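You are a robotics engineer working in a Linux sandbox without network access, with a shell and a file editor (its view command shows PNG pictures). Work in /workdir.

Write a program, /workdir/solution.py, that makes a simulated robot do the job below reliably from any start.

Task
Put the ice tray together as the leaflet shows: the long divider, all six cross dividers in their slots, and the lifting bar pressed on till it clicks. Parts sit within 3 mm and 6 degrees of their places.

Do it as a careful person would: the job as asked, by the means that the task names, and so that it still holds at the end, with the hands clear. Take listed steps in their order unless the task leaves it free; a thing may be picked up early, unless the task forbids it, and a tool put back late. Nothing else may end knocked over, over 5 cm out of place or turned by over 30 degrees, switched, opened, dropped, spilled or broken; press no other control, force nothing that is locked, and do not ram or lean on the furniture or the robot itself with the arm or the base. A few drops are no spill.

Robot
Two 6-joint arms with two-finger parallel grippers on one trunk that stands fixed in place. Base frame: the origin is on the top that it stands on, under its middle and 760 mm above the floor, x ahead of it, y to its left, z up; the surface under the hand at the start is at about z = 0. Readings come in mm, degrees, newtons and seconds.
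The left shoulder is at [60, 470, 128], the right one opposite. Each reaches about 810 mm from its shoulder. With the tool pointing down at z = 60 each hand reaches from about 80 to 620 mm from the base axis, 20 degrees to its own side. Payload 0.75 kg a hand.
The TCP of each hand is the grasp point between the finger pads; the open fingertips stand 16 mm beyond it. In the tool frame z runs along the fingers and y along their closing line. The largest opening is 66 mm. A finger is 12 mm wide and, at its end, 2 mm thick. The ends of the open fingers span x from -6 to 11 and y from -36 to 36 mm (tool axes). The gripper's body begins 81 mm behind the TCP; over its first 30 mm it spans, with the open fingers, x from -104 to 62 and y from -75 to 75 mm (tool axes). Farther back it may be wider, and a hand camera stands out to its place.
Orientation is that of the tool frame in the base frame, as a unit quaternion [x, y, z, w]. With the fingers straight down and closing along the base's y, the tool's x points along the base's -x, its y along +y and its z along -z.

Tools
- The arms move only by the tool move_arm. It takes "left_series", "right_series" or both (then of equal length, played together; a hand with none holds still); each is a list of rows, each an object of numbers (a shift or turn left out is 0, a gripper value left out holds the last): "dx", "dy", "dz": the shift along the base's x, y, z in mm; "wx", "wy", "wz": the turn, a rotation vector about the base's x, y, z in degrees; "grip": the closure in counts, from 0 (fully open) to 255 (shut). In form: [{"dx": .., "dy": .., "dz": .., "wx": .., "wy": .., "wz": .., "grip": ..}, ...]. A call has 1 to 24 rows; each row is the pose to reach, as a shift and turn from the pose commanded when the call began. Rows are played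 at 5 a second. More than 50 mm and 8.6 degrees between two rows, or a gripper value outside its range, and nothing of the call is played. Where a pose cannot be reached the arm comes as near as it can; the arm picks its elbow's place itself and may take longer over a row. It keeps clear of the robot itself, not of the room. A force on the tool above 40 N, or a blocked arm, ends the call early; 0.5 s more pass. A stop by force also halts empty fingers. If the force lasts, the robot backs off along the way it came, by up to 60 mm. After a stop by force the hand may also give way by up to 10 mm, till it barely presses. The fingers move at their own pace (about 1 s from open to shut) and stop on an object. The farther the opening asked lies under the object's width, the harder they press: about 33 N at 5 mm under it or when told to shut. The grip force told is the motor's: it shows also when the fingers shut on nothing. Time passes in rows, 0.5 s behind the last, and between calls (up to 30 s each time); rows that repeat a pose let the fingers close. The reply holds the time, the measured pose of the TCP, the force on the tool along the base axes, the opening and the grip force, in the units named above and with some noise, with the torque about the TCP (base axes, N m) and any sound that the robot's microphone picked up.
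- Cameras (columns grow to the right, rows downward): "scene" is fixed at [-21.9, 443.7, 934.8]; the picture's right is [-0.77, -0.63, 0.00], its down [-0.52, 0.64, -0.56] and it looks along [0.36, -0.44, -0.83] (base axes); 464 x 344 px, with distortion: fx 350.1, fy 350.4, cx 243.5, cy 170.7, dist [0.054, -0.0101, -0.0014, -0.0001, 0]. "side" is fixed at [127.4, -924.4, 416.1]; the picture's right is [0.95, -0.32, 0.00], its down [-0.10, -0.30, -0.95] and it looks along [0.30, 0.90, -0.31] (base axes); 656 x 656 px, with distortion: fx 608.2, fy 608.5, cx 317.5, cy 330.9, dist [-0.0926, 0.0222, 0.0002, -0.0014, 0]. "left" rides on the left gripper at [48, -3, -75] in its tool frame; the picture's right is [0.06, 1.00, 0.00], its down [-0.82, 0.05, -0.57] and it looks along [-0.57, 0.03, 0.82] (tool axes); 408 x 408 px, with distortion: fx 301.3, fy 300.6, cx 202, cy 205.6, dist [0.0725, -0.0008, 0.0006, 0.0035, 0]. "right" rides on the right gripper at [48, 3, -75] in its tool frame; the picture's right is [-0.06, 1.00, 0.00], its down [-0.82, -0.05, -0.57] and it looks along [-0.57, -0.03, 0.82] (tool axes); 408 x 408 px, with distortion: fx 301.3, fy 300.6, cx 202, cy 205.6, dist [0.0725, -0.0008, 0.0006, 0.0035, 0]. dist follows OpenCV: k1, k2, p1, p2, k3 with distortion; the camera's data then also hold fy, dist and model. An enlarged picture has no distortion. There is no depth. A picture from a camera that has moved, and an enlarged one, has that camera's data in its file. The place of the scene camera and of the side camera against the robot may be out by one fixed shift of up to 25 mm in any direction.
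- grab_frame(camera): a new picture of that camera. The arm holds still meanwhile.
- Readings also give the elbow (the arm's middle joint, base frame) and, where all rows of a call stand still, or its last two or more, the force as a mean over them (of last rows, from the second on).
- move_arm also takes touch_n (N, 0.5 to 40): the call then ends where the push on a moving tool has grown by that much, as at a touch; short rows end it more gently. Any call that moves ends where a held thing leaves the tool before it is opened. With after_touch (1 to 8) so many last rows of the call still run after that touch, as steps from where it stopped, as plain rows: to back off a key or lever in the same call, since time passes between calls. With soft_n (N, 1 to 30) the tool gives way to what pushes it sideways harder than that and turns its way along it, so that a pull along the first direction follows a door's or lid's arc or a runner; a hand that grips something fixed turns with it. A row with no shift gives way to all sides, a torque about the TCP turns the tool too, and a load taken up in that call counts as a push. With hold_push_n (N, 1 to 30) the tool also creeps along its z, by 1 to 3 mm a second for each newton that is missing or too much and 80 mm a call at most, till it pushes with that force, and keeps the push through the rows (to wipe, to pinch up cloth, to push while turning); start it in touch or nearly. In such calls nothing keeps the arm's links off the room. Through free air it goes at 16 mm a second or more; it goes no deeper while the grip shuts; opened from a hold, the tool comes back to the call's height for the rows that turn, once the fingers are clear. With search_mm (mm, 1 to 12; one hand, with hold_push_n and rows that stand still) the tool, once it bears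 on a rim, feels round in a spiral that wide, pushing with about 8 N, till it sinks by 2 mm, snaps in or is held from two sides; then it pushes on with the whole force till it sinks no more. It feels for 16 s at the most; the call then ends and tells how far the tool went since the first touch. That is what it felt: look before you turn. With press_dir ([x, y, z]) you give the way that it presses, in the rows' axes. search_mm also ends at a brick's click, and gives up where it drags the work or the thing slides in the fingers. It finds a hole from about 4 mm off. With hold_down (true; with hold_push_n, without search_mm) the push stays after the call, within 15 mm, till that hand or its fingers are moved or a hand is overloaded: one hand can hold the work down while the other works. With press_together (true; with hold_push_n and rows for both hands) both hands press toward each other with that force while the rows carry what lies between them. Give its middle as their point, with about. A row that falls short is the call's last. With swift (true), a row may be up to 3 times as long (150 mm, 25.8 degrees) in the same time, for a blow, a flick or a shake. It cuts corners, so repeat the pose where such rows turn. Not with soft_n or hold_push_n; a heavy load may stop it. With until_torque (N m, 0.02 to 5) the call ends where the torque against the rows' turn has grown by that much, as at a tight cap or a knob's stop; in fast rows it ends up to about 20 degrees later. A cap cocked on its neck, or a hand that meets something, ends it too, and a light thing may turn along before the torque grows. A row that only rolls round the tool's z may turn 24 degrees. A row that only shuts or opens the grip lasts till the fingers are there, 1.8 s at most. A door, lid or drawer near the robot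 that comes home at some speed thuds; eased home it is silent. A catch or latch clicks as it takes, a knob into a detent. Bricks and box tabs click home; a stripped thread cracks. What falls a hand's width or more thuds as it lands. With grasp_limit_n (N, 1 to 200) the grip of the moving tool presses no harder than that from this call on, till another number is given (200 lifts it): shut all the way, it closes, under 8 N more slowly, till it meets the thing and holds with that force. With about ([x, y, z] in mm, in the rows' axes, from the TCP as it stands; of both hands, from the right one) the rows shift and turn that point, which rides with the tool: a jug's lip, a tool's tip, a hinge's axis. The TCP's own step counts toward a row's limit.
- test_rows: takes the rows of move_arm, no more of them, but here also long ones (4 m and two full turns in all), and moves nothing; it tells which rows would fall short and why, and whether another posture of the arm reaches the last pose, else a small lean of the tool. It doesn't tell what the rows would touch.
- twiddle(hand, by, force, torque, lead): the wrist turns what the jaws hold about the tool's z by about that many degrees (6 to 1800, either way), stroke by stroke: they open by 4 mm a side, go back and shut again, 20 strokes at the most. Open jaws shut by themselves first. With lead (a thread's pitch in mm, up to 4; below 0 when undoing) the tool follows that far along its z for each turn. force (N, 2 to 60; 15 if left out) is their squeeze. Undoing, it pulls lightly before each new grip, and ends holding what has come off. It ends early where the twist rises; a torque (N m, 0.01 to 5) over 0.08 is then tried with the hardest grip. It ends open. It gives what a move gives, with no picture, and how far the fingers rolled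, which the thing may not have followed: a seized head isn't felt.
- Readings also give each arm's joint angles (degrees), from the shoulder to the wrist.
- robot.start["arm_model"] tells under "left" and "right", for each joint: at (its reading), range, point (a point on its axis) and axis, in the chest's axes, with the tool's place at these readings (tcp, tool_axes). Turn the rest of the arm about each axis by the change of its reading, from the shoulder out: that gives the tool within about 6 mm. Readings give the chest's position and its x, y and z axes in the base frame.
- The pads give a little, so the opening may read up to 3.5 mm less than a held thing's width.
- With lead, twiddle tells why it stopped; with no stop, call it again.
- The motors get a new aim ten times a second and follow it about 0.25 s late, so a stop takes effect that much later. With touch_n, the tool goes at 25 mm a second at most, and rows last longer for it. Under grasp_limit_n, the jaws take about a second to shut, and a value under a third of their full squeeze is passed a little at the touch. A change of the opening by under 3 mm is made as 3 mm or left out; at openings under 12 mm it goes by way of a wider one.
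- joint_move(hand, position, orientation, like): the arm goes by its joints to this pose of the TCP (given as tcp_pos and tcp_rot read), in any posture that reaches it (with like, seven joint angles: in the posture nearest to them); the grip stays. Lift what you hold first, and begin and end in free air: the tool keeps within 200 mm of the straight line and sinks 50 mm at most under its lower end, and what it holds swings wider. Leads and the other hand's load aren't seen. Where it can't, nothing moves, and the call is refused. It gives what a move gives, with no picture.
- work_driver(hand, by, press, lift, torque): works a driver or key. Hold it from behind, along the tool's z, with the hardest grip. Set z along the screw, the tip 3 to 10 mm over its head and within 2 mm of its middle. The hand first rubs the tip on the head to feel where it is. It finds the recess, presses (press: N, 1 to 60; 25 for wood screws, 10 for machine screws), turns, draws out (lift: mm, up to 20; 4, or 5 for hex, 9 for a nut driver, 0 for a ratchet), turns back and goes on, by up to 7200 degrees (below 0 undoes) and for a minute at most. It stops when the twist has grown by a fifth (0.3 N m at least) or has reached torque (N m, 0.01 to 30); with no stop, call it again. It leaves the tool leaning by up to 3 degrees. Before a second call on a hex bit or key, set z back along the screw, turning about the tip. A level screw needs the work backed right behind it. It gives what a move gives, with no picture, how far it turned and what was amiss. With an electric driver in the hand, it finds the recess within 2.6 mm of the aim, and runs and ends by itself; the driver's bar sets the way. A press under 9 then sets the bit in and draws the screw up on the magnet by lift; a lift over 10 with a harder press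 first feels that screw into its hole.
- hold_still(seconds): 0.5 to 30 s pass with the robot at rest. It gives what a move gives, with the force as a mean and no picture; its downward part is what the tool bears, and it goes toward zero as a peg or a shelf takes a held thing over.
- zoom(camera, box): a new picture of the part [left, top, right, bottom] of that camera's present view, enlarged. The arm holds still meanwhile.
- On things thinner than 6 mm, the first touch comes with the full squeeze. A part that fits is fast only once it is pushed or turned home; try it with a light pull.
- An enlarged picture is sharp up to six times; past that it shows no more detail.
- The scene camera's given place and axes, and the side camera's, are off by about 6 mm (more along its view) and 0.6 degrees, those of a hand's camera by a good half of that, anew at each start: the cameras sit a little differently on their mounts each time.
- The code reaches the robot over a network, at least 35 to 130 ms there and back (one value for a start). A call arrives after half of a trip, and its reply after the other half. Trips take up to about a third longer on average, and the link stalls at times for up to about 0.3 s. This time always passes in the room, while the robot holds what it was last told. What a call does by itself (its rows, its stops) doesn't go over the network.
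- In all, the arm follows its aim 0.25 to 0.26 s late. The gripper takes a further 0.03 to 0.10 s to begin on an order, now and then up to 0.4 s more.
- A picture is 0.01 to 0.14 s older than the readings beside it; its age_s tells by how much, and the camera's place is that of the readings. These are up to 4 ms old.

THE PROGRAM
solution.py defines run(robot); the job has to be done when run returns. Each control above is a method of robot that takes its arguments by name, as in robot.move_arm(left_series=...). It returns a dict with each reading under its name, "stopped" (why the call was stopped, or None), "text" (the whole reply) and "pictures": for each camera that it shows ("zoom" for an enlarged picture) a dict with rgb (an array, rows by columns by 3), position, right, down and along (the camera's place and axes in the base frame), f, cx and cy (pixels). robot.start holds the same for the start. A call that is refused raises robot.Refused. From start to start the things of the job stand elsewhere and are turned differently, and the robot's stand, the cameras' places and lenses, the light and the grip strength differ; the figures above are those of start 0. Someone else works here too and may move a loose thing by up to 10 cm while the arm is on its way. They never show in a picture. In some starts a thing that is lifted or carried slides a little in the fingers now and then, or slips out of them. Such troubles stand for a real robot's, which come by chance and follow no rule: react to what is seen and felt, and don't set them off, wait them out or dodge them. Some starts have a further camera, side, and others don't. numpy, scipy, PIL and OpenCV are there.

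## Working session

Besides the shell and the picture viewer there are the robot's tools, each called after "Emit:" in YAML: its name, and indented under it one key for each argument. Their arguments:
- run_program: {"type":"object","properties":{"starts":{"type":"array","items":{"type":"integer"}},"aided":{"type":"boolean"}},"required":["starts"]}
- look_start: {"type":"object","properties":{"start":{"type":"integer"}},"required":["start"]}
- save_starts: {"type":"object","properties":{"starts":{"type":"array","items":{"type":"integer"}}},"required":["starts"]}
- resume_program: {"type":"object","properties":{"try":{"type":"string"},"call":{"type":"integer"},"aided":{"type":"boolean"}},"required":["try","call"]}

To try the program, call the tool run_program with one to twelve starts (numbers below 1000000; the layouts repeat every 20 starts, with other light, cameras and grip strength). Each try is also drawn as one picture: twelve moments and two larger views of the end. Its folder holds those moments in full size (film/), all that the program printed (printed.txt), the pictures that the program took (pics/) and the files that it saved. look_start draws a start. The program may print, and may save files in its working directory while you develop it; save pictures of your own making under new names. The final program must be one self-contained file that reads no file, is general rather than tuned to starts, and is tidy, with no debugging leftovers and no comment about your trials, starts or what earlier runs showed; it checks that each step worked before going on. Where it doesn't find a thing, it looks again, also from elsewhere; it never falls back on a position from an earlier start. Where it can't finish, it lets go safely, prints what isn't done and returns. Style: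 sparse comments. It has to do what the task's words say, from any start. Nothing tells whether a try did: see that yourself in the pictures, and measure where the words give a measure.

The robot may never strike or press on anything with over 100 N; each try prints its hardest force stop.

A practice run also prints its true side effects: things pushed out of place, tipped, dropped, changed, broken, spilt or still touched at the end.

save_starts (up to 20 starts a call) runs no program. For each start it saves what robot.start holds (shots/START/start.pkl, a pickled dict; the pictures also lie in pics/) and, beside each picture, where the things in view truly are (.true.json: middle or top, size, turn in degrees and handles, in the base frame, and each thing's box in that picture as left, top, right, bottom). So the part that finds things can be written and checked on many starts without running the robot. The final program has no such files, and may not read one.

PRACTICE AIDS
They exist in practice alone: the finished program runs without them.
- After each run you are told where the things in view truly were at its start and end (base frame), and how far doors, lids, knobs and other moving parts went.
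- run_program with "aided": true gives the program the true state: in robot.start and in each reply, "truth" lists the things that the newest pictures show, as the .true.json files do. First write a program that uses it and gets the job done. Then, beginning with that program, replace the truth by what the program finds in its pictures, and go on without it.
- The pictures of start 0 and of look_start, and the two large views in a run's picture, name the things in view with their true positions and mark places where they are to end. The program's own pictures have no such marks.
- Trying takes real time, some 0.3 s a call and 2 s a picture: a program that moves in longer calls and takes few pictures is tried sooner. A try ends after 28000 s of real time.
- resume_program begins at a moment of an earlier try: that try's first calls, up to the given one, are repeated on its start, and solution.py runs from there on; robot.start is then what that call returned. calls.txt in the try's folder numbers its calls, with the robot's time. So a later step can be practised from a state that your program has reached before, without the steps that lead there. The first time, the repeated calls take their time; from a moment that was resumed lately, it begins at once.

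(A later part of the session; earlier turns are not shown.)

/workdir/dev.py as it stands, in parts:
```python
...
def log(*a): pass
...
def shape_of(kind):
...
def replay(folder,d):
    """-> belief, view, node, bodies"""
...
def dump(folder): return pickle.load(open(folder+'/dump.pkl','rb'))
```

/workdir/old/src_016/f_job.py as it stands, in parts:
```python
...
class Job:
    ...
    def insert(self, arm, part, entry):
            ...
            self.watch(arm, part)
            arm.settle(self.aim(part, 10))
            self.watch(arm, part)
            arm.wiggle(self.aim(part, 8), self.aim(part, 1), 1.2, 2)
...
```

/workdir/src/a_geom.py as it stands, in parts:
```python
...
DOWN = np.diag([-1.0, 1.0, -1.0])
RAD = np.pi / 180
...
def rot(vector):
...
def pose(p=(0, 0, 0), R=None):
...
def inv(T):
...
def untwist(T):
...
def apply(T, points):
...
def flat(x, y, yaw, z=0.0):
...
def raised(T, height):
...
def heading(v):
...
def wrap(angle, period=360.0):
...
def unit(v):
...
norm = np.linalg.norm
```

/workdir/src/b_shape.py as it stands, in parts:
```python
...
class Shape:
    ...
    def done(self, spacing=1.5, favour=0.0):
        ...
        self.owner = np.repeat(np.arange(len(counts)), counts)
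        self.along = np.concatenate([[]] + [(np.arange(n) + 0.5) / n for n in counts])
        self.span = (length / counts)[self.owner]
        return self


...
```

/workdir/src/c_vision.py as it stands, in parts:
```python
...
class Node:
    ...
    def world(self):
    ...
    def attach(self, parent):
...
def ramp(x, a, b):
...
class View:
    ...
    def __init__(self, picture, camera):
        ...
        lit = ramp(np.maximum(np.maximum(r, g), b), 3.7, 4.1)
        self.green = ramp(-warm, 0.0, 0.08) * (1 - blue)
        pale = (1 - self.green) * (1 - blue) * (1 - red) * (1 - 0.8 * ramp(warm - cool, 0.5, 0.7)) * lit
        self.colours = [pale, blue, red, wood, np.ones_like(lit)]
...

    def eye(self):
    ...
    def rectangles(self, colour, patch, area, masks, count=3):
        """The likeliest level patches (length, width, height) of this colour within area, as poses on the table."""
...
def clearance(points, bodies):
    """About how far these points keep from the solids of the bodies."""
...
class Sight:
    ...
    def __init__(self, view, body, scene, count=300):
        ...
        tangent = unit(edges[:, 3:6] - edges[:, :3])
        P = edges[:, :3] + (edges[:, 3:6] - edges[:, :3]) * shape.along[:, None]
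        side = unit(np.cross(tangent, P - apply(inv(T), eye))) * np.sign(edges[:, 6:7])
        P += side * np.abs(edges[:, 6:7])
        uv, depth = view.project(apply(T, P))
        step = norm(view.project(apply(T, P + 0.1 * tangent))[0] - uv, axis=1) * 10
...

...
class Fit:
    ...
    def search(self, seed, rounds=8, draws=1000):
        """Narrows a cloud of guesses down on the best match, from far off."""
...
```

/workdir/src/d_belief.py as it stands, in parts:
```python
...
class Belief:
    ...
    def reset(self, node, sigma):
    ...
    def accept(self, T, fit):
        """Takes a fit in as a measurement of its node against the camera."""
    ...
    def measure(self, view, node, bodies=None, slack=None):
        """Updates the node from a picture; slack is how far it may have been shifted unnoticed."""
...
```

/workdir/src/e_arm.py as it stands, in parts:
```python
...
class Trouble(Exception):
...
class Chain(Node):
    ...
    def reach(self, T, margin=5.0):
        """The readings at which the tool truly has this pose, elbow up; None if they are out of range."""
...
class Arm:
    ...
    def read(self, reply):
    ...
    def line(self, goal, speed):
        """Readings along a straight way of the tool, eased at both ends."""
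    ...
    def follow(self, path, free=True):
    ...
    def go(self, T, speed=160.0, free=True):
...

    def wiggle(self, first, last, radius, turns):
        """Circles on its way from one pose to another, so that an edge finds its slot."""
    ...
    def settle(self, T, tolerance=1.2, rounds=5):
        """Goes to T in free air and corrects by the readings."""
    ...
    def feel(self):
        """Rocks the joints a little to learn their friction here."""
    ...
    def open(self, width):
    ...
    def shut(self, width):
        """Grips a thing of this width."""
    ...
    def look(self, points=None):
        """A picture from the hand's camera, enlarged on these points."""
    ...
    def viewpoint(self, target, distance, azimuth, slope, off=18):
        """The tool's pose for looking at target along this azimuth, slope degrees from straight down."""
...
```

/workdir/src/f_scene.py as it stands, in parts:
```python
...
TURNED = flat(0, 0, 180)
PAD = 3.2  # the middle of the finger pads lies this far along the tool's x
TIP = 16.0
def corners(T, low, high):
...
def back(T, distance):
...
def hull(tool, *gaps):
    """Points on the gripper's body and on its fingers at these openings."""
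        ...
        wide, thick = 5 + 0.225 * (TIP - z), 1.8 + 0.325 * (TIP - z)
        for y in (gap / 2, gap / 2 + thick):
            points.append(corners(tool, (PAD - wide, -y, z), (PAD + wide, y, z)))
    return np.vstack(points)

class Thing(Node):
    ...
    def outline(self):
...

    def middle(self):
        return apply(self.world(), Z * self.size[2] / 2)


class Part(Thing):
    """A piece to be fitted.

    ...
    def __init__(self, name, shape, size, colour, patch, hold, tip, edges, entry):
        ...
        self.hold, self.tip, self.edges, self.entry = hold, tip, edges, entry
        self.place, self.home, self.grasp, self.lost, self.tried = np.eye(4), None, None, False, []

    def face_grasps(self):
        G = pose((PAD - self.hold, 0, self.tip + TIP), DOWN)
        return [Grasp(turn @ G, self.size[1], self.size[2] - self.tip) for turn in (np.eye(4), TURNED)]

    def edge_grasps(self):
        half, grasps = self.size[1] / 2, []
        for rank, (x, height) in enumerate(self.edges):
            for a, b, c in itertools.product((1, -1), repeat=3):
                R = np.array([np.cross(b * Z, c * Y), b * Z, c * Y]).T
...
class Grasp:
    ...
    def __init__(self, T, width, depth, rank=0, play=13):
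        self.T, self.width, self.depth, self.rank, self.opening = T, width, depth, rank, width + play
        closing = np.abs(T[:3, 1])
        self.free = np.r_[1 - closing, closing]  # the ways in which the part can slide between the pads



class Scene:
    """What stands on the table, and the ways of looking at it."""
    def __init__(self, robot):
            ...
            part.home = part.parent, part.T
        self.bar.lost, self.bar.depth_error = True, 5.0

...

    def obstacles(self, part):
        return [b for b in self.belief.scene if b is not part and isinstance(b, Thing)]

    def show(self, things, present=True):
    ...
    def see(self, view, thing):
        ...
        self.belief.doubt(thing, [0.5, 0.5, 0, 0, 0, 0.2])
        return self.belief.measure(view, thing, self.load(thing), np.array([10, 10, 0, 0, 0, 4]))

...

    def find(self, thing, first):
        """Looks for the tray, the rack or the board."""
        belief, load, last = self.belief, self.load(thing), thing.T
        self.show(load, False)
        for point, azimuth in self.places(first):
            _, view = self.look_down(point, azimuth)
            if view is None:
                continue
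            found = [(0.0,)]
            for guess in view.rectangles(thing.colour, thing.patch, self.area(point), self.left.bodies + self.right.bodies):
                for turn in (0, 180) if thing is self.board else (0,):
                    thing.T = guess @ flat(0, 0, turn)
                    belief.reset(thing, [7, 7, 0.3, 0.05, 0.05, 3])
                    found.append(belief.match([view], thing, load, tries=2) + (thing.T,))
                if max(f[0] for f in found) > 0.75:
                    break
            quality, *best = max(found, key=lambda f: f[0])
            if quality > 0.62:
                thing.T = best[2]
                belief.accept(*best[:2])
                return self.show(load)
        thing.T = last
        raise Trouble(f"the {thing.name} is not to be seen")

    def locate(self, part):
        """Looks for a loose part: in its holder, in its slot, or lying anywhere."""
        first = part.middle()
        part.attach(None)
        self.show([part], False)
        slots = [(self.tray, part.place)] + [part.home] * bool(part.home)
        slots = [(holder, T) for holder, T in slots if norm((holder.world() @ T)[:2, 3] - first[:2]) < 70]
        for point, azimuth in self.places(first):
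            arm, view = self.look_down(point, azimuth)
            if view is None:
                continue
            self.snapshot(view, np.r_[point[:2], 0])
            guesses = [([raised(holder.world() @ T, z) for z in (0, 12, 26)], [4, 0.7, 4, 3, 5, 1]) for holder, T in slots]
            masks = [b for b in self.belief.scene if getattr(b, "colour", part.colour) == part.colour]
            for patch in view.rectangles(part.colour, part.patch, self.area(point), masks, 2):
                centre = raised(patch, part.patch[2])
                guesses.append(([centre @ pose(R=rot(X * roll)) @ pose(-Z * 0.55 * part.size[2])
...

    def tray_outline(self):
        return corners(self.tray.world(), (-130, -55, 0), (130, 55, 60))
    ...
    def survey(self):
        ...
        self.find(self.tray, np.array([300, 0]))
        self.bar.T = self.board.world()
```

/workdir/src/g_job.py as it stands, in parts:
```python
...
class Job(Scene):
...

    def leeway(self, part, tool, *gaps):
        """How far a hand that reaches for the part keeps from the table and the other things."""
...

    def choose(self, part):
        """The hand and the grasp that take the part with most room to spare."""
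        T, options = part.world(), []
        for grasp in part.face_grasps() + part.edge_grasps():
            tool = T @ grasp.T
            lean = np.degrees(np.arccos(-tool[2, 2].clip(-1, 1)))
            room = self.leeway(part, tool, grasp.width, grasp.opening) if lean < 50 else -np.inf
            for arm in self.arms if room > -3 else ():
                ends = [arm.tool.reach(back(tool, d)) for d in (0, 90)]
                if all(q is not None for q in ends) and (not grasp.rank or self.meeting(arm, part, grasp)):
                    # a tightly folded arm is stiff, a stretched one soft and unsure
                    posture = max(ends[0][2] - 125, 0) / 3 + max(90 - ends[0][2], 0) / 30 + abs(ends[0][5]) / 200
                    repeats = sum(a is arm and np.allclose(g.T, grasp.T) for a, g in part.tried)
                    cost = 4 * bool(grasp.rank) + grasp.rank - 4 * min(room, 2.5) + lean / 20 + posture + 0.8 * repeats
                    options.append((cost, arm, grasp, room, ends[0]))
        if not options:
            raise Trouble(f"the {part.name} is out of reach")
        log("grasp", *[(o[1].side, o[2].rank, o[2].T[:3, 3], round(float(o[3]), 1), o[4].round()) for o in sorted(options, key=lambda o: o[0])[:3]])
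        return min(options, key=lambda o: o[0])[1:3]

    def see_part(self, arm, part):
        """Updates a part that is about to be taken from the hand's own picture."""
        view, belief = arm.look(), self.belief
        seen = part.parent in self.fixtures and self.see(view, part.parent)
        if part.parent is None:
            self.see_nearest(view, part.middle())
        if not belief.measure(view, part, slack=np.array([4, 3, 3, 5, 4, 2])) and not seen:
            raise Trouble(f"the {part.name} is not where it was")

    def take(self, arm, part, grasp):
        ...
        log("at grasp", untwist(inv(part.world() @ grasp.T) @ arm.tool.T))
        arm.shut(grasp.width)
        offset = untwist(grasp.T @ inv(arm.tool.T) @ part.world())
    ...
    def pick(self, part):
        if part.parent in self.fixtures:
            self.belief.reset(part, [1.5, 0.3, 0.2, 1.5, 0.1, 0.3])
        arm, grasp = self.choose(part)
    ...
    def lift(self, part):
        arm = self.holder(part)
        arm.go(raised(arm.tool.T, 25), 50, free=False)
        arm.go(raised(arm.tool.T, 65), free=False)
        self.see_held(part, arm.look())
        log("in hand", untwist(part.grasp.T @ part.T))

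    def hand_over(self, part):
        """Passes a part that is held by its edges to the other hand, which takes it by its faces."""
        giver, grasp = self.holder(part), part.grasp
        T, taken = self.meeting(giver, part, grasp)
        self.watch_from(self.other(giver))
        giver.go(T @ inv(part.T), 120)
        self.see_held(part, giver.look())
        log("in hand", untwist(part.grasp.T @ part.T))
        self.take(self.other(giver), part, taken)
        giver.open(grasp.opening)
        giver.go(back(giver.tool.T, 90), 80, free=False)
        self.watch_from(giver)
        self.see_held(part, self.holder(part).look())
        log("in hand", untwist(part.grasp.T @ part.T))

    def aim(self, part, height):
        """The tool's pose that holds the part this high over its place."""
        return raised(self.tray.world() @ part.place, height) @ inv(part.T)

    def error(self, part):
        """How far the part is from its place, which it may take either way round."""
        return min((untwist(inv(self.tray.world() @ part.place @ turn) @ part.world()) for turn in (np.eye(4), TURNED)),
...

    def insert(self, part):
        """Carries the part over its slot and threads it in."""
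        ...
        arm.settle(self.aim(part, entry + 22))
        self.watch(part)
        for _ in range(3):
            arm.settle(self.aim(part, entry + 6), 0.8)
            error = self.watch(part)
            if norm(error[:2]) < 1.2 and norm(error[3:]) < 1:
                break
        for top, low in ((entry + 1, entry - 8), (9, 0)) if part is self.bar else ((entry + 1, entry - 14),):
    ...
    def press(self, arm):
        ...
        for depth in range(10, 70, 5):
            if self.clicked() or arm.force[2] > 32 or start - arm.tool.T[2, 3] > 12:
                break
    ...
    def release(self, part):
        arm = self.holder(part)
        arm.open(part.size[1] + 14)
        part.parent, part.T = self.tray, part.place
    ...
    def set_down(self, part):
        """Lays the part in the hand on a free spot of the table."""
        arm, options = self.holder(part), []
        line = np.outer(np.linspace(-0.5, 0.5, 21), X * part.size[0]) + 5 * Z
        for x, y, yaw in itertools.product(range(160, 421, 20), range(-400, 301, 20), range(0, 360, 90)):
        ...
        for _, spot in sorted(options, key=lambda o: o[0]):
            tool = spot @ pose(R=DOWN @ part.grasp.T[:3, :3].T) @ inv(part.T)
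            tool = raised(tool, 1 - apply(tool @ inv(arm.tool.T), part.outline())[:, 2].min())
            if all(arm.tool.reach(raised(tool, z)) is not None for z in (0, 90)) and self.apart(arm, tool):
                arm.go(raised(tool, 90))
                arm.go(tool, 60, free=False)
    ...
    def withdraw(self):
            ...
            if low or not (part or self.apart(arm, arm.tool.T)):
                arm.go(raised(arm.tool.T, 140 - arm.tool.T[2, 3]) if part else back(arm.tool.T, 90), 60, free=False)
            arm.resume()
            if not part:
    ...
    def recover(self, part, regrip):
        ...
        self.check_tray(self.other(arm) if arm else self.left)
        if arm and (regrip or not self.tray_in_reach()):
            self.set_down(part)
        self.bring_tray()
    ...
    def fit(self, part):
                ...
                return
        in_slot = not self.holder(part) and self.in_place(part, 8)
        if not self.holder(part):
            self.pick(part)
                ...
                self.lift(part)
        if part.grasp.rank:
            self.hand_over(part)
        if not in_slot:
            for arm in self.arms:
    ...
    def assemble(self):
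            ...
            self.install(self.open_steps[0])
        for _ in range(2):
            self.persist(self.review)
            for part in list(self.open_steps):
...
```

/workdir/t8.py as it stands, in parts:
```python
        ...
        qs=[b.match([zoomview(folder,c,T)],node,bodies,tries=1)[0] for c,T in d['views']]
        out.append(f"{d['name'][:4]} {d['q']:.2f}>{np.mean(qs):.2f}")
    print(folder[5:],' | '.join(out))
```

View /tmp/a.png

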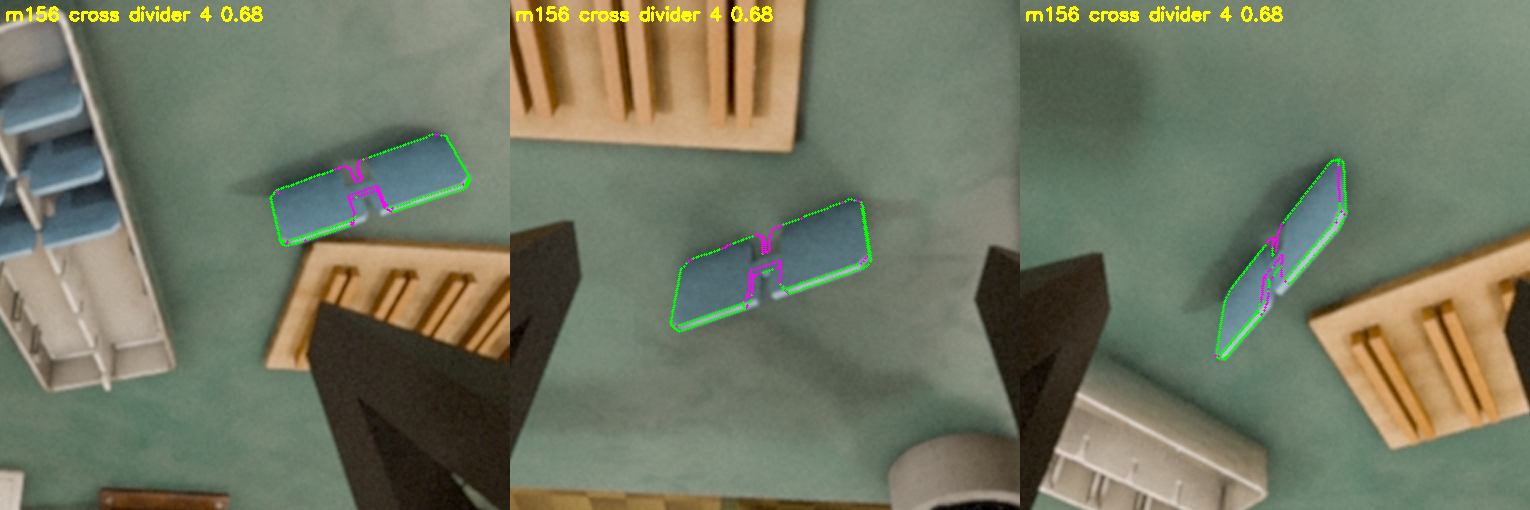

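View /tmp/m.png

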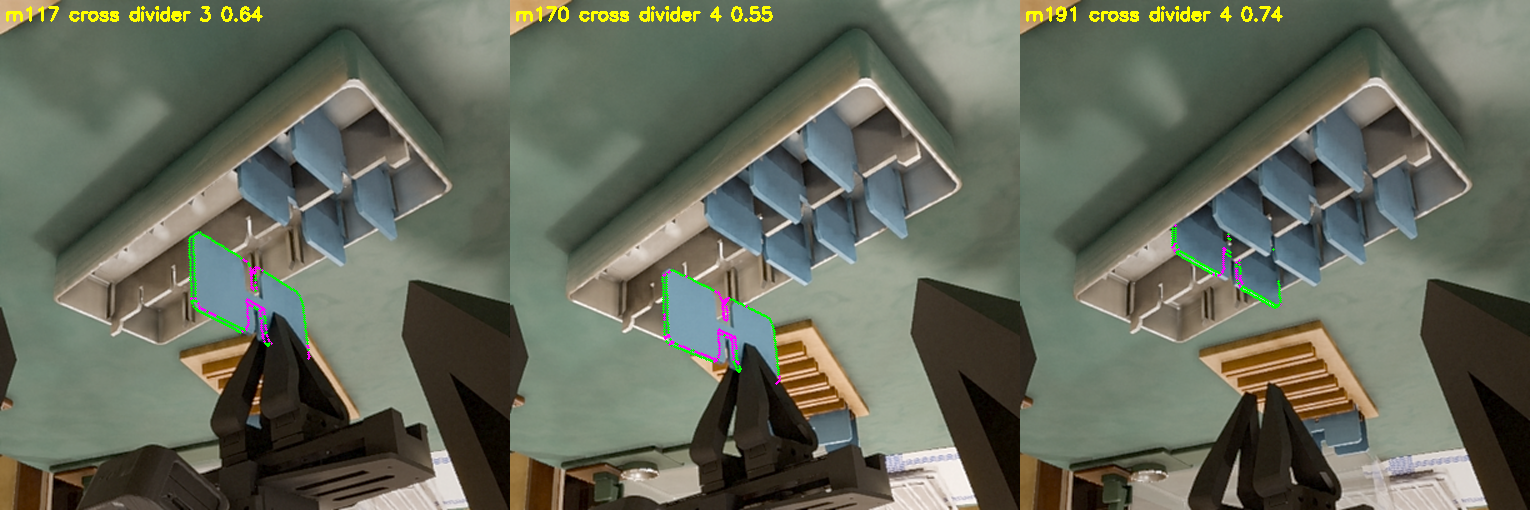

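```bash
cd /workdir && cat > /tmp/r.py <<'E'
exec(open('dev.py').read())
import sys
for folder in sys.argv[1:]:
    folder='runs/'+folder
    D=dump(folder); last=None
    for d in D:
        if d['name']!='rack' or 'slack' in d['o'] or 'tries' in d['o']: continue
        b,view,node,bodies=replay(folder,d)
        q,T,fit=b.match([view],node,bodies[:0]+[x for x in bodies if x.shape is shape_of(('rack',()))],0.8)
        print(folder[5:],d['n'],f"{d['q']:.2f}",untwist(inv(d['node'])@d['found']),f"| {q:.2f}",untwist(inv(d['node'])@T))
E
python3 /tmp/r.py 024_start51 022_start45
```

```text
024_start51 77 0.80 [-3.3  0.6  0.9 -0.3  0.7 -1.2] | 0.82 [-3.5  0.9  1.3 -0.   1.1 -1.2]
024_start51 79 0.80 [ 1.  -0.8 -0.3  0.1  0.   0.1] | 0.91 [ 0.9 -0.7 -0.3  0.1  0.3  0.1]
024_start51 81 0.77 [-0.4 -0.  -0.2 -0.   0.3 -0. ] | 0.88 [-0.5  0.2  0.1  0.1  0.5 -0. ]
024_start51 138 0.60 [ 7.7 -0.6  1.1 -0.5 -0.   0.7] | 0.81 [ 7.5 -0.2  2.5 -0.4 -0.6  0.4]
024_start51 141 0.67 [-1.2 -0.4  1.2  0.  -0.5  0.1] | 0.87 [-1.2 -0.3  1.5  0.  -0.5  0.1]
024_start51 143 0.57 [-0.6 -0.1 -0.2 -0.2  0.6  0. ] | 0.85 [-0.7  0.7  1.3 -0.1 -0.1  0. ]
024_start51 177 0.54 [10.  -3.8  1.5 -1.  -1.   0.3] | 0.84 [ 4.  -2.7  2.3 -0.6 -0.1  0.3]
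024_start51 180 0.52 [ 2.1 -1.5 -1.7 -0.4  0.   0.2] | 0.82 [-5.   0.2  1.1  0.2  0.6  0.2]
024_start51 184 0.56 [ 0.5  0.2 -0.8 -0.2 -0.1 -0.1] | 0.55 [-0.5  1.7  1.7  0.2  0.4 -0. ]
022_start45 41 0.89 [-4.3 -2.9  2.3 -0.8  0.3 -0.4] | 0.93 [-4.5 -2.8  2.5 -0.8  0.3 -0.4]
022_start45 43 0.92 [ 0.  -0.  -0.6  0.2 -0.1 -0.1] | 0.95 [-0.   0.1 -0.6 -0.   0.  -0.2]
022_start45 45 0.93 [ 0.2 -0.  -0.5  0.1 -0.1  0.1] | 0.92 [ 0.1  0.1 -0.6 -0.1  0.1  0. ]
022_start45 76 0.92 [-1.1 -2.1  0.9 -0.1  0.3 -0.1] | 0.94 [-1.1 -2.1  0.9 -0.2  0.4 -0.2]
022_start45 78 0.89 [ 0.8  0.1 -0.3  0.2 -0.3  0.2] | 0.92 [ 0.8  0.1 -0.5  0.1 -0.2  0.2]
022_start45 80 0.91 [-0.1 -0.2  0.1  0.1 -0.1 -0.1] | 0.91 [-0.1 -0.2 -0.1 -0.1  0.  -0. ]
022_start45 103 0.91 [-1.4 -2.2  1.4 -0.2  0.3 -0.2] | 0.96 [-1.4 -2.1  1.4 -0.2  0.2 -0.2]
022_start45 105 0.92 [ 0.5  0.2 -0.4  0.1 -0.1  0.2] | 0.94 [ 0.5  0.3 -0.3  0.1 -0.1  0.2]
022_start45 107 0.93 [ 0.1 -0.  -0.   0.   0.  -0.1] | 0.92 [ 0.1  0.1  0.  -0.1  0.1 -0.1]
022_start45 134 0.92 [-1.5 -2.2  2.  -0.3  0.1 -0.1] | 0.95 [-1.5 -1.9  2.  -0.3  0.1  0. ]
022_start45 136 0.91 [ 0.2  0.2 -0.8  0.1  0.1  0.1] | 0.95 [ 0.2  0.4 -0.6  0.1 -0.   0.1]
022_start45 138 0.91 [-0.1 -0.4  0.2 -0.   0.1  0.1] | 0.93 [-0.1 -0.1  0.3 -0.1  0.1  0. ]
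022_start45 161 0.94 [-1.4 -1.2  1.4  0.1  0.3 -0.1] | 0.97 [-1.4 -1.2  1.3 -0.1  0.3 -0. ]
022_start45 163 0.93 [ 0.2  0.5 -0.6  0.2  0.1  0. ] | 0.94 [ 0.2  0.4 -0.4  0.1  0.1 -0. ]
022_start45 165 0.91 [-0.   0.  -0.1  0.1  0.  -0.1] | 0.93 [ 0.1 -0.1 -0.   0.1  0.  -0.1]
022_start45 188 0.96 [-0.9 -1.8  1.7 -0.1 -0.   0.1] | 0.97 [-0.9 -1.7  1.6 -0.2  0.1  0.2]
022_start45 190 0.95 [ 0.   0.5 -0.4 -0.1  0.1 -0. ] | 0.94 [ 0.2  0.3 -0.3 -0.1 -0.  -0. ]
022_start45 192 0.95 [0.2 0.3 0.2 0.1 0.1 0. ] | 0.94 [ 0.2  0.4  0.2  0.   0.  -0. ]
```

```bash
cd /workdir && cat > /tmp/r.py <<'E'
exec(open('dev.py').read())
import sys,re
for folder in sys.argv[1:]:
    folder='runs/'+folder
    D={d['n']:d for d in dump(folder)}
    L=open(folder+'/log.txt').read().split('\n'); out=[]
    for i,l in enumerate(L):
        if ' gap ' in l and 'in hand' in ''.join(L[i+1:i+4]) and ' m' in L[i+1]:
            d=D[int(re.search(r' m(\d+) ',L[i+1]).group(1))]
            b,view,node,bodies=replay(folder,d)
            kind=('rack',()) if 'cross' in d['name'] else ('board',())
            st=[x for x in b.scene if x.shape is shape_of(kind)]
            if not st: continue
            st=st[0]; b.nodes=[];b.covariance=np.zeros((0,0)); b.reset(st,[1.5,1.5,1,.3,.3,.4])
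            q,T,fit=b.match([view],st,[st],0.8)
            out.append(f"{d['name'][:2]} {q:.2f} ({norm(untwist(inv(st.T)@T)[:3]):.0f})")
    print(folder[5:],' '.join(out))
E
python3 /tmp/r.py 024_start51 022_start45 022_start43 022_start46 022_start47 022_start48 022_start49 022_start58 021_start50 021_start52 021_start53 021_start56 021_start59 021_start61
```

```text
024_start51 lo 0.95 (0) lo 0.95 (1) lo 0.80 (10) cr 0.80 (1) cr 0.79 (3) cr 0.52 (2) cr 0.72 (4) cr 0.37 (3)
022_start45 lo 0.77 (1) cr 0.93 (0) cr 0.91 (1) cr 0.95 (1) cr 0.95 (1) cr 0.97 (1) cr 0.97 (1) li 0.99 (1)
022_start43 lo 0.94 (1) cr 0.92 (1) cr 0.94 (1) cr 0.91 (1) cr 0.94 (1) cr 0.97 (1) cr 0.97 (1) li 0.96 (1) li 0.77 (6)
022_start46 lo 0.65 (4) cr 0.87 (3) cr 0.88 (3) cr 0.96 (1) cr 0.95 (1) cr 0.97 (1) cr 0.98 (1) li 0.96 (1)
022_start47 lo 0.79 (1) cr 0.90 (0) cr 0.91 (0) cr 0.92 (2) cr 0.84 (3) cr 0.92 (0) cr 0.94 (1) li 0.99 (2)
022_start48 lo 0.78 (1) cr 0.83 (2) cr 0.89 (0) cr 0.95 (1) cr 0.93 (0) cr 0.97 (0) cr 0.96 (1) li 0.95 (2)
022_start49 lo 0.72 (3) cr 0.94 (1) cr 0.95 (1) cr 0.95 (1) cr 0.95 (1) cr 0.96 (1) cr 0.96 (1) li 0.51 (3) li 0.70 (9)
022_start58 lo 0.92 (1) cr 0.92 (1) cr 0.92 (1) cr 0.94 (1) cr 0.95 (1) cr 0.94 (1) cr 0.96 (1) li 0.95 (1) li 0.89 (5)
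021_start50 lo 0.93 (1) cr 0.91 (0) cr 0.95 (0) cr 0.95 (0) cr 0.95 (1) cr 0.98 (1) cr 0.98 (1) li 0.85 (0) li 0.82 (4)
021_start52 lo 0.94 (1) cr 0.95 (0) cr 0.96 (0) cr 0.96 (0) cr 0.97 (1) cr 0.96 (0) cr 0.99 (0) li 0.91 (1) li 0.85 (4)
021_start53 lo 0.90 (4) cr 0.91 (1) cr 0.91 (1) cr 0.90 (2) cr 0.87 (2) cr 0.95 (1) cr 0.95 (0) li 0.92 (1) li 0.66 (5)
021_start56 lo 0.94 (0) cr 0.82 (2) cr 0.91 (0) cr 0.92 (0) cr 0.92 (1) cr 0.92 (1) cr 0.95 (2) li 0.89 (0) li 0.71 (3)
021_start59 lo 0.96 (1) cr 0.92 (1) cr 0.90 (2) cr 0.92 (1) cr 0.95 (2) cr 0.95 (1) cr 0.96 (2) li 0.98 (2) li 0.87 (2)
021_start61 lo 0.80 (2) cr 0.96 (1) cr 0.91 (1) cr 0.95 (1) cr 0.95 (2) cr 0.97 (2) cr 0.99 (1) li 0.78 (3) li 0.74 (8)
```

```bash
cd /workdir && cat > /tmp/r.py <<'E'
exec(open('dev.py').read())
import sys
for folder in sorted(glob.glob('runs/02[12]*')):
    D=dump(folder); out=[]
    for d in D[:12]:
        if d['name'] not in('rack','board') or 'tries' not in d['o']: continue
        b,view,node,bodies=replay(folder,d)
        q,T,fit=b.match([view],node,[x for x in bodies if x.shape is shape_of((d['name'],()))],tries=2)
        out.append(f"{d['name']} {d['q']:.2f}|{q:.2f} ({norm(untwist(inv(d['found'])@T)[:3]):.0f})")
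    print(folder[5:],*out)
folder='runs/024_start51'; D={d['n']:d for d in dump(folder)}
d=D[188]; b,view,node,bodies=replay(folder,d)
st=[x for x in b.scene if x.shape is shape_of(('rack',()))][0]
b.nodes=[];b.covariance=np.zeros((0,0)); b.reset(st,[1.5,1.5,1,.3,.3,.4])
print(b.match([view],st,[st],tries=5,slack=np.array([10,10,0,0,0,4]))[0])
st.T=raised(st.T,88); q,T,_=b.match([view],st,[st],slack=np.array([3,3,6,5,8,3])); print(q,untwist(inv(st.T)@T))
E
python3 /tmp/r.py
```

```text
021_start42 board 0.58|0.64 (58) board 0.87|0.87 (2) rack 0.91|0.84 (0)
021_start43 board 0.58|0.65 (66) board 0.90|0.88 (0) rack 0.90|0.86 (1)
021_start49 board 0.46|0.57 (0) board 0.79|0.93 (1) rack 0.86|0.89 (0)
021_start50 board 0.48|0.65 (23) board 0.86|0.87 (0) rack 0.93|0.88 (1)
021_start52 board 0.36|0.66 (23) board 0.90|0.89 (0) rack 0.94|0.91 (0)
021_start53 board 0.61|0.75 (60) board 0.91|0.94 (0) rack 0.89|0.82 (1)
021_start56 board 0.52|0.68 (64) board 0.86|0.82 (2) rack 0.81|0.79 (1)
021_start58 board 0.41|0.53 (51) board 0.83|0.81 (0) rack 0.89|0.84 (0)
021_start59 board 0.56|0.63 (61) board 0.88|0.90 (1) rack 0.86|0.86 (1)
021_start61 board 0.43|0.56 (66) board 0.74|0.87 (1) board 0.41|0.54 (70) board 0.70|0.85 (2) board 0.35|0.60 (4) board 0.72|0.85 (1) rack 0.92|0.89 (0)
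022_start43 board 0.57|0.65 (66) board 0.89|0.88 (0) rack 0.90|0.82 (1)
022_start44 board 0.50|0.74 (1) board 0.83|0.79 (0) rack 0.85|0.81 (1)
022_start45 board 0.48|0.72 (8) board 0.84|0.78 (0) rack 0.89|0.80 (1)
022_start46 board 0.48|0.76 (6) board 0.77|0.77 (1) rack 0.85|0.83 (1)
022_start47 board 0.48|0.79 (6) board 0.88|0.82 (0) rack 0.81|0.81 (1)
022_start48 board 0.48|0.75 (0) board 0.78|0.78 (0) rack 0.90|0.84 (1)
022_start49 board 0.45|0.57 (0) board 0.78|0.93 (1) rack 0.85|0.88 (1)
022_start58 board 0.42|0.54 (46) board 0.83|0.82 (0) rack 0.89|0.81 (1)
0.4325007261627376
0.6548012708180889 [ 3.9  2.  -0.4  0.6  0.5  0.2]
```

```bash
cd /workdir && cp -r src old/src_024 && python3 - <<'E'
import re
def sub(f,a,b,n=1):
    s=open(f).read(); assert s.count(a)==n,(f,a,s.count(a)); open(f,'w').write(s.replace(a,b))
B,C,E,F,G='src/b_shape.py','src/c_vision.py','src/e_arm.py','src/f_scene.py','src/g_job.py'
sub(B,'''        self.along = np.concatenate([[]] + [(np.arange(n) + 0.5) / n for n in counts])
''','''        along, edges = np.concatenate([[]] + [(np.arange(n) + 0.5) / n for n in counts]), self.edges[self.owner]
        self.points = edges[:, :3] + (edges[:, 3:6] - edges[:, :3]) * along[:, None]
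''')
sub(C,'''        P = edges[:, :3] + (edges[:, 3:6] - edges[:, :3]) * shape.along[:, None]
        side = unit(np.cross(tangent, P - apply(inv(T), eye))) * np.sign(edges[:, 6:7])
        P += side * np.abs(edges[:, 6:7])
''','''        side = unit(np.cross(tangent, shape.points - apply(inv(T), eye))) * np.sign(edges[:, 6:7])
        P = shape.points + side * np.abs(edges[:, 6:7])
''')
sub(C,'''        self.green = ramp(-warm, 0.0, 0.08) * (1 - blue)
        pale = (1 - self.green)''','''        green = ramp(-warm, 0.0, 0.08) * (1 - blue)
        pale = (1 - green)''')
sub(E,'''    def wiggle(self''','''    def retreat(self, T):
        """Draws back to T, or up by the shoulder where T is out of reach."""
        q = self.tool.reach(T, 2.0)
        self.follow(self.line(self.tool.q - [0, 12, 0, 0, 0, 0] if q is None else q, 60), free=False)

    def wiggle(self''')
sub(F,'''        for y in (gap / 2, gap / 2 + thick):
            points.append(corners(tool, (PAD - wide, -y, z), (PAD + wide, y, z)))
''','''        across = np.outer([1, -1], [gap / 2, gap / 2 + thick]).ravel()
        points.append(apply(tool, list(itertools.product(PAD + np.linspace(-wide, wide, 5), across, [z]))))
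''')
sub(F,'''        self.place, self.home, self.grasp, self.lost, self.tried = np.eye(4), None, None, False, []
''','''        self.flip = pose(Z * edges[0][1], rot(X * 180))
        self.place, self.home, self.grasp, self.lost, self.tried = np.eye(4), None, None, False, []
''')
sub(F,'''        return [Grasp(turn @ G, self.size[1], self.size[2] - self.tip) for turn in (np.eye(4), TURNED)]

''','''        return [Grasp(turn @ G, self.size[1], self.size[2] - self.tip) for turn in (np.eye(4), TURNED)]

    def inverted(self, grasp):
        return Grasp(self.flip @ grasp.T, grasp.width, grasp.depth)

''')
sub(F,'''        closing = np.abs(T[:3, 1])
''','''        self.upside_down, closing = T[2, 2] > 0.5, np.abs(T[:3, 1])
''')
sub(F,'''closing]  # the ways in which the part can slide between the pads



class''','''closing]  # the ways in which the part can slide between the pads


class''')
sub(F,'''    def obstacles(self, part):
        return [b for b in self.belief.scene if b is not part and isinstance(b, Thing)]
''','''    def marks(self, thing):
        """What a thing is known by; parts in the rack or the board may lean, and are left out."""
        return self.load(thing) if thing is self.tray else [thing]

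    def obstacles(self, part):
        return [b for b in self.belief.scene if b is not part and isinstance(b, Thing)]

    def leeway(self, part, points):
        """How far these points keep from the table and from all things but this part."""
        return min(clearance(points, self.obstacles(part)), points[:, 2].min())
''')
sub(F,'''self.belief.measure(view, thing, self.load(thing), np''','''self.belief.measure(view, thing, self.marks(thing), np''')
s=open(F).read()
a=s.index('    def find(self'); b=s.index('    def tray_outline')
s=s[:a]+'''    def find(self, thing, first):
        """Looks for the tray, the rack or the board."""
        belief, last, known = self.belief, thing.T, thing in self.belief.scene
        bodies, found = self.marks(thing) if known else self.load(thing), [(0.0, last)]
        for point, azimuth in self.places(first):
            _, view = self.look_down(point, azimuth)
            if view is None:
                continue
            for guess in view.rectangles(thing.colour, thing.patch, self.area(point), self.left.bodies + self.right.bodies):
                turns = sorted((guess, guess @ TURNED), key=lambda T: -T[:3, 0] @ last[:3, 0])
                for thing.T in turns if thing is self.board and not known else turns[:1]:
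                    belief.reset(thing, [7, 7, 0.3, 0.05, 0.05, 3])
                    found.append(belief.match([view], thing, bodies, tries=2) + (thing.T,))
                quality, *best = max(found, key=lambda f: f[0])
                if quality > 0.72:
                    thing.T = best[2]
                    belief.accept(*best[:2])
                    return self.show(self.load(thing))
        quality, T, *_ = max(found, key=lambda f: f[0])
        if quality < 0.55:
            thing.T = last
            raise Trouble(f"the {thing.name} is not to be seen")
        thing.T = flat(T[0, 3], T[1, 3], heading(T[:3, 0]))
        self.show(self.load(thing))

    def locate(self, part):
        """Looks for a loose part: in its holder, in its slot, or lying anywhere."""
        first = part.middle()
        part.attach(None)
        self.show([part], False)
        slots = [holder.world() @ T for holder, T in [(self.tray, part.place)] + [part.home] * bool(part.home)]
        guesses = [([raised(T, z) for z in (0, 12, 26)], [4, 0.7, 4, 3, 5, 1])
                   for T in slots if norm(T[:2, 3] - first[:2]) < 70]
        masks = [b for b in self.belief.scene if getattr(b, "colour", part.colour) == part.colour]
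        masks += [self.bar] * (part is self.long and self.bar in self.belief.scene)
        patches, found = [], [(0.0, pose(first))]
        for point, azimuth in self.places(first):
            arm, view = self.look_down(point, azimuth)
            if view is None:
                continue
            self.snapshot(view, np.r_[point[:2], 0])
            for patch in view.rectangles(part.colour, part.patch, self.area(point), masks, 2):
                if all(norm(patch[:2, 3] - p[:2, 3]) > 15 or abs(patch[:2, 0] @ p[:2, 1]) > 0.17 for p in patches):
                    patches.append(patch)
                    guesses.append(([raised(patch, part.patch[2]) @ pose(R=rot(X * roll)) @ pose(-Z * 0.55 * part.size[2])
                                     for roll in (0, 70, -70, 110, -110)], [6, 7, 7, 10, 8, 3]))
            while guesses and found[-1][0] < 0.7:
                found.append(self.inspect(arm, part, *guesses.pop(0), view))
            if found[-1][0] >= 0.7:
                break
        quality, part.T = max(found, key=lambda f: f[0])
        if quality < 0.43:
            part.T = found[0][1]
            raise Trouble(f"the {part.name} is not to be seen")
        part.lost = False
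        self.belief.reset(part, [2, 2, 2, 3, 1.5, 1])
        self.show([part])

    def inspect(self, arm, part, poses, sigma, overview):
        """Tries these poses of the part on two close pictures; gives the best quality and pose."""
        part.T, places, views = poses[0], {}, [overview]
        centre = part.middle()
        for turn in range(0, 360, 15):
            place = arm.viewpoint(centre, 290, heading(part.T[:3, 0]) + turn, 36, 24)
            q = arm.tool.reach(place)
            if q is not None and abs(q[5]) < 135 and q[2] < 140 and self.apart(arm, place):
                places[turn] = place
        pair = max(itertools.combinations(places, 2), default=places,
                   key=lambda p: min(abs(wrap(p[0] - p[1])), 110) - sum(abs(abs(wrap(a, 180)) - 25) for a in p) / 4)
        for turn in pair:
            arm.go(places[turn])
            views.append(self.snapshot(arm.look(), centre))
        return self.best_pose(part, poses, sigma, views)

    def best_pose(self, part, poses, sigma, views):
        def rated(T, sigma):
            part.T = T
            self.belief.reset(part, sigma)
            quality, T, _ = self.belief.match(views, part, [part], tries=2)
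            return quality - 0.35 * ramp(-self.leeway(part, apply(T, part.shape.points[::5])), 2.5, 5), T

        found = [rated(T, sigma) for T in poses]
        # a part looks much the same upside down, or shifted along its length
        for change in (part.flip, pose(X * part.size[0] / 7), pose(-X * part.size[0] / 7), part.flip):
            quality, T = max(found, key=lambda f: f[0])
            if 0.3 < quality < 0.85:
                found.append(rated(T @ change, [5, 2, 3, 5, 2, 2]))
        log("inspect", [round(float(f[0]), 2) for f in found], *[(T[:3, 3], T[:3, 2] * 10) for _, T in [max(found, key=lambda f: f[0])]])
        return max(found, key=lambda f: f[0])

'''+s[b:]
s=s.replace('''        self.bar.T = self.board.world()
''','''        self.bar.T = self.board.world()
        self.locate(self.bar)
''').replace("self.bar.lost, self.bar.depth_error = True, 5.0","self.bar.depth_error = 5.0")
open(F,'w').write(s)

s=open(G).read()
a=s.index('    def leeway(self'); b=s.index('    def see_part')
s=s[:a]+'''    def choose(self, part):
        """The hand and the grasp that take the part with most room to spare."""
        options = []
        for grasp in part.face_grasps() + part.edge_grasps() + list(map(part.inverted, part.face_grasps())):
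            tool = self.reach_for(part, grasp)
            lean = np.degrees(np.arccos(-tool[2, 2].clip(-1, 1)))
            room = self.leeway(part, hull(tool, grasp.width, grasp.opening)) if lean < 50 else -np.inf
            detour = 10 if grasp.upside_down else 4 * bool(grasp.rank) + grasp.rank
            for arm in self.arms if room > -3 else ():
                ends = [arm.tool.reach(back(tool, d)) for d in (0, 90)]
                if all(q is not None for q in ends) and (not grasp.rank or self.meeting(arm, part, grasp)):
                    # a tightly folded arm is stiff, a stretched one soft and unsure
                    posture = max(ends[0][2] - 125, 0) / 3 + max(90 - ends[0][2], 0) / 30 + abs(ends[0][5]) / 200
                    repeats = sum(a is arm and np.allclose(g.T, grasp.T) for a, g in part.tried)
                    options.append((detour - 4 * min(room, 2.5) + lean / 20 + posture + 0.8 * repeats, arm, grasp))
        if not options:
            raise Trouble(f"the {part.name} is out of reach")
        log("grasp", *[(round(float(o[0]), 1), o[1].side, o[2].rank, bool(o[2].upside_down), o[2].T[:3, 3]) for o in sorted(options, key=lambda o: o[0])[:3]])
        return min(options, key=lambda o: o[0])[1:]

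    def reach_for(self, part, grasp):
        """The tool's pose for this grasp; a part that leans in a slot would jam, so it is taken upright."""
        T = part.world() @ grasp.T @ pose(Z * TIP)
        if part.world()[2, 2] > np.cos(10 * RAD):
            T[:3, :3] = rot(Z * heading(part.world()[:3, 0])) @ grasp.T[:3, :3]
        return back(T, TIP)

'''+s[b:]
a=s.index('        roomy = '); b=s.index('        arm.shut(grasp.width)')
s=s[:a]+'''        roomy = self.leeway(part, hull(back(self.reach_for(part, grasp), grasp.depth + 6), wide)) > 6
        arm.open(wide if roomy else grasp.opening)
        arm.go(back(self.reach_for(part, grasp), 90))
        arm.feel()
        self.see_part(arm, part)
        for distance in (grasp.depth + 14, grasp.depth + 6):
            arm.settle(back(self.reach_for(part, grasp), distance))
            self.see_part(arm, part)
        arm.open(grasp.opening)
        arm.settle(back(self.reach_for(part, grasp), grasp.depth + 3))
        arm.go(self.reach_for(part, grasp), 60)
        log("at grasp", untwist(inv(part.world() @ grasp.T) @ arm.tool.T))
'''+s[b:]
open(G,'w').write(s)
sub(G,"[1.5, 0.3, 0.2, 1.5, 0.1, 0.3]","[1.5, 0.4, 0.2, 3, 0.1, 0.3]")
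sub(G,'''        arm = self.holder(part)
        arm.go(raised(arm.tool.T, 25), 50, free=False)
        arm.go(raised(arm.tool.T, 65), free=False)
        self.see_held(part, arm.look())
        log("in hand", untwist(part.grasp.T @ part.T))
''','''        arm = self.holder(part)
        start, stands = arm.tool.T, [t for t in (self.rack, self.board) if t.covers(part.middle())]
        arm.go(raised(start, 25), 50, free=False)
        arm.go(raised(arm.tool.T, 65), free=False)
        view = arm.look()
        self.see_held(part, view)
        log("in hand", untwist(part.grasp.T @ part.T))
        for stand in stands:
            if not self.see(view, stand) and self.hangs(stand, view, arm.tool.T @ inv(start)):
                arm.go(start, 50, free=False)
                self.let_go_of(part)
                raise Trouble(f"the {stand.name} came up with the {part.name}")

    def hangs(self, stand, view, motion):
        """Whether the picture shows the rack or the board moved along with the hand."""
        rest, stand.T = stand.T, motion @ stand.T
        quality = self.belief.match([view], stand, [stand], slack=np.array([3, 3, 6, 5, 8, 3]))[0]
        stand.T = rest
        return quality > 0.55

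    def let_go_of(self, part):
        arm = self.holder(part)
        part.attach(None)
        part.lost = True
        arm.open(part.grasp.opening + 6)
        arm.retreat(back(arm.tool.T, 110))
''')
sub(F,'''    def middle(self):
        return apply(self.world(), Z * self.size[2] / 2)
''','''    def middle(self):
        return apply(self.world(), Z * self.size[2] / 2)

    def covers(self, point):
        return np.all(np.abs(apply(inv(self.world()), point))[:2] < self.size[:2] / 2)
''')
sub(G,'''        self.watch(part)
        for _ in range(3):
''','''        self.watch(part)
        self.check_way_up(part)
        for _ in range(3):
            if not self.well_held(part):
                raise Trouble(f"the {part.name} sits badly in the hand")
''')
sub(G,'''    def insert(self, part):''','''    def check_way_up(self, part):
        view, T = self.other(self.holder(part)).look(part.outline()), part.T
        quality = self.belief.match([view], part, [part])[0]
        part.T = T @ part.flip
        if quality < 0.75 and self.belief.match([view], part, [part], slack=2 * part.grasp.free)[0] > quality + 0.12:
            part.grasp = part.inverted(part.grasp)
        else:
            part.T = T

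    def well_held(self, part):
        """Whether the part is the right way up and the fingers will have room at its place."""
        grasp = part.grasp
        return not grasp.upside_down and self.leeway(part, hull(self.aim(part, -3), grasp.width, grasp.opening)) > 0

    def insert(self, part):''')
sub(G,"arm.open(part.size[1] + 14)","arm.open(part.grasp.opening)")
sub(G,'''        """Lays the part in the hand on a free spot of the table."""
        arm, options = self.holder(part), []
''','''        """Puts the part in the hand on a free spot of the table; one that is upside down is laid over."""
        arm, options = self.holder(part), []
        posture = pose(R=rot(X * 28 * part.grasp.upside_down) @ DOWN @ part.grasp.T[:3, :3].T)
''')
sub(G,'''            tool = spot @ pose(R=DOWN @ part.grasp.T[:3, :3].T) @ inv(part.T)
''','''            tool = spot @ posture @ inv(part.T)
''')
sub(G,'''            if all(arm.tool.reach(raised(tool, z)) is not None for z in (0, 90)) and self.apart(arm, tool):
''','''            if (all(arm.tool.reach(raised(tool, z)) is not None for z in (0, 90)) and self.apart(arm, tool)
                    and self.leeway(part, hull(tool, part.grasp.opening + 6)) > -3):
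''')
sub(G,'''                part.attach(None)
                part.lost = True
                arm.open(part.grasp.opening + 10)
                return arm.go(raised(arm.tool.T, 110), 100, free=False)
''','''                return self.let_go_of(part)
''')
sub(G,'''                arm.go(raised(arm.tool.T, 140 - arm.tool.T[2, 3]) if part else back(arm.tool.T, 90), 60, free=False)
''','''                arm.retreat(raised(arm.tool.T, 140 - arm.tool.T[2, 3]) if part else back(arm.tool.T, 90))
''')
sub(G,'''        if arm and (regrip or not self.tray_in_reach()):
''','''        if arm and (regrip or not self.tray_in_reach() or not (part.grasp.rank or self.well_held(part))):
''')
sub(G,'''        if part.grasp.rank:
            self.hand_over(part)
''','''        if part.grasp.upside_down:
            raise Trouble(f"the {part.name} is upside down")
        if part.grasp.rank:
            self.hand_over(part)
''')
sub(G,"part, 8)\n        self.open_steps","part, 10)\n        self.open_steps")
sub(G,'''        for _ in range(2):
            self.persist(self.review)''','''        self.bar.lost = True
        for _ in range(2):
            self.persist(self.review)''')
sub(G,'arm.force[2] > 32','arm.force[2] > 34')
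E
python3 build.py nopics drop; grep -n "def let_go" src/g_job.py
```

```text
1879 lines
204:    def let_go_of(self, part):
490:    def let_go(self):
```

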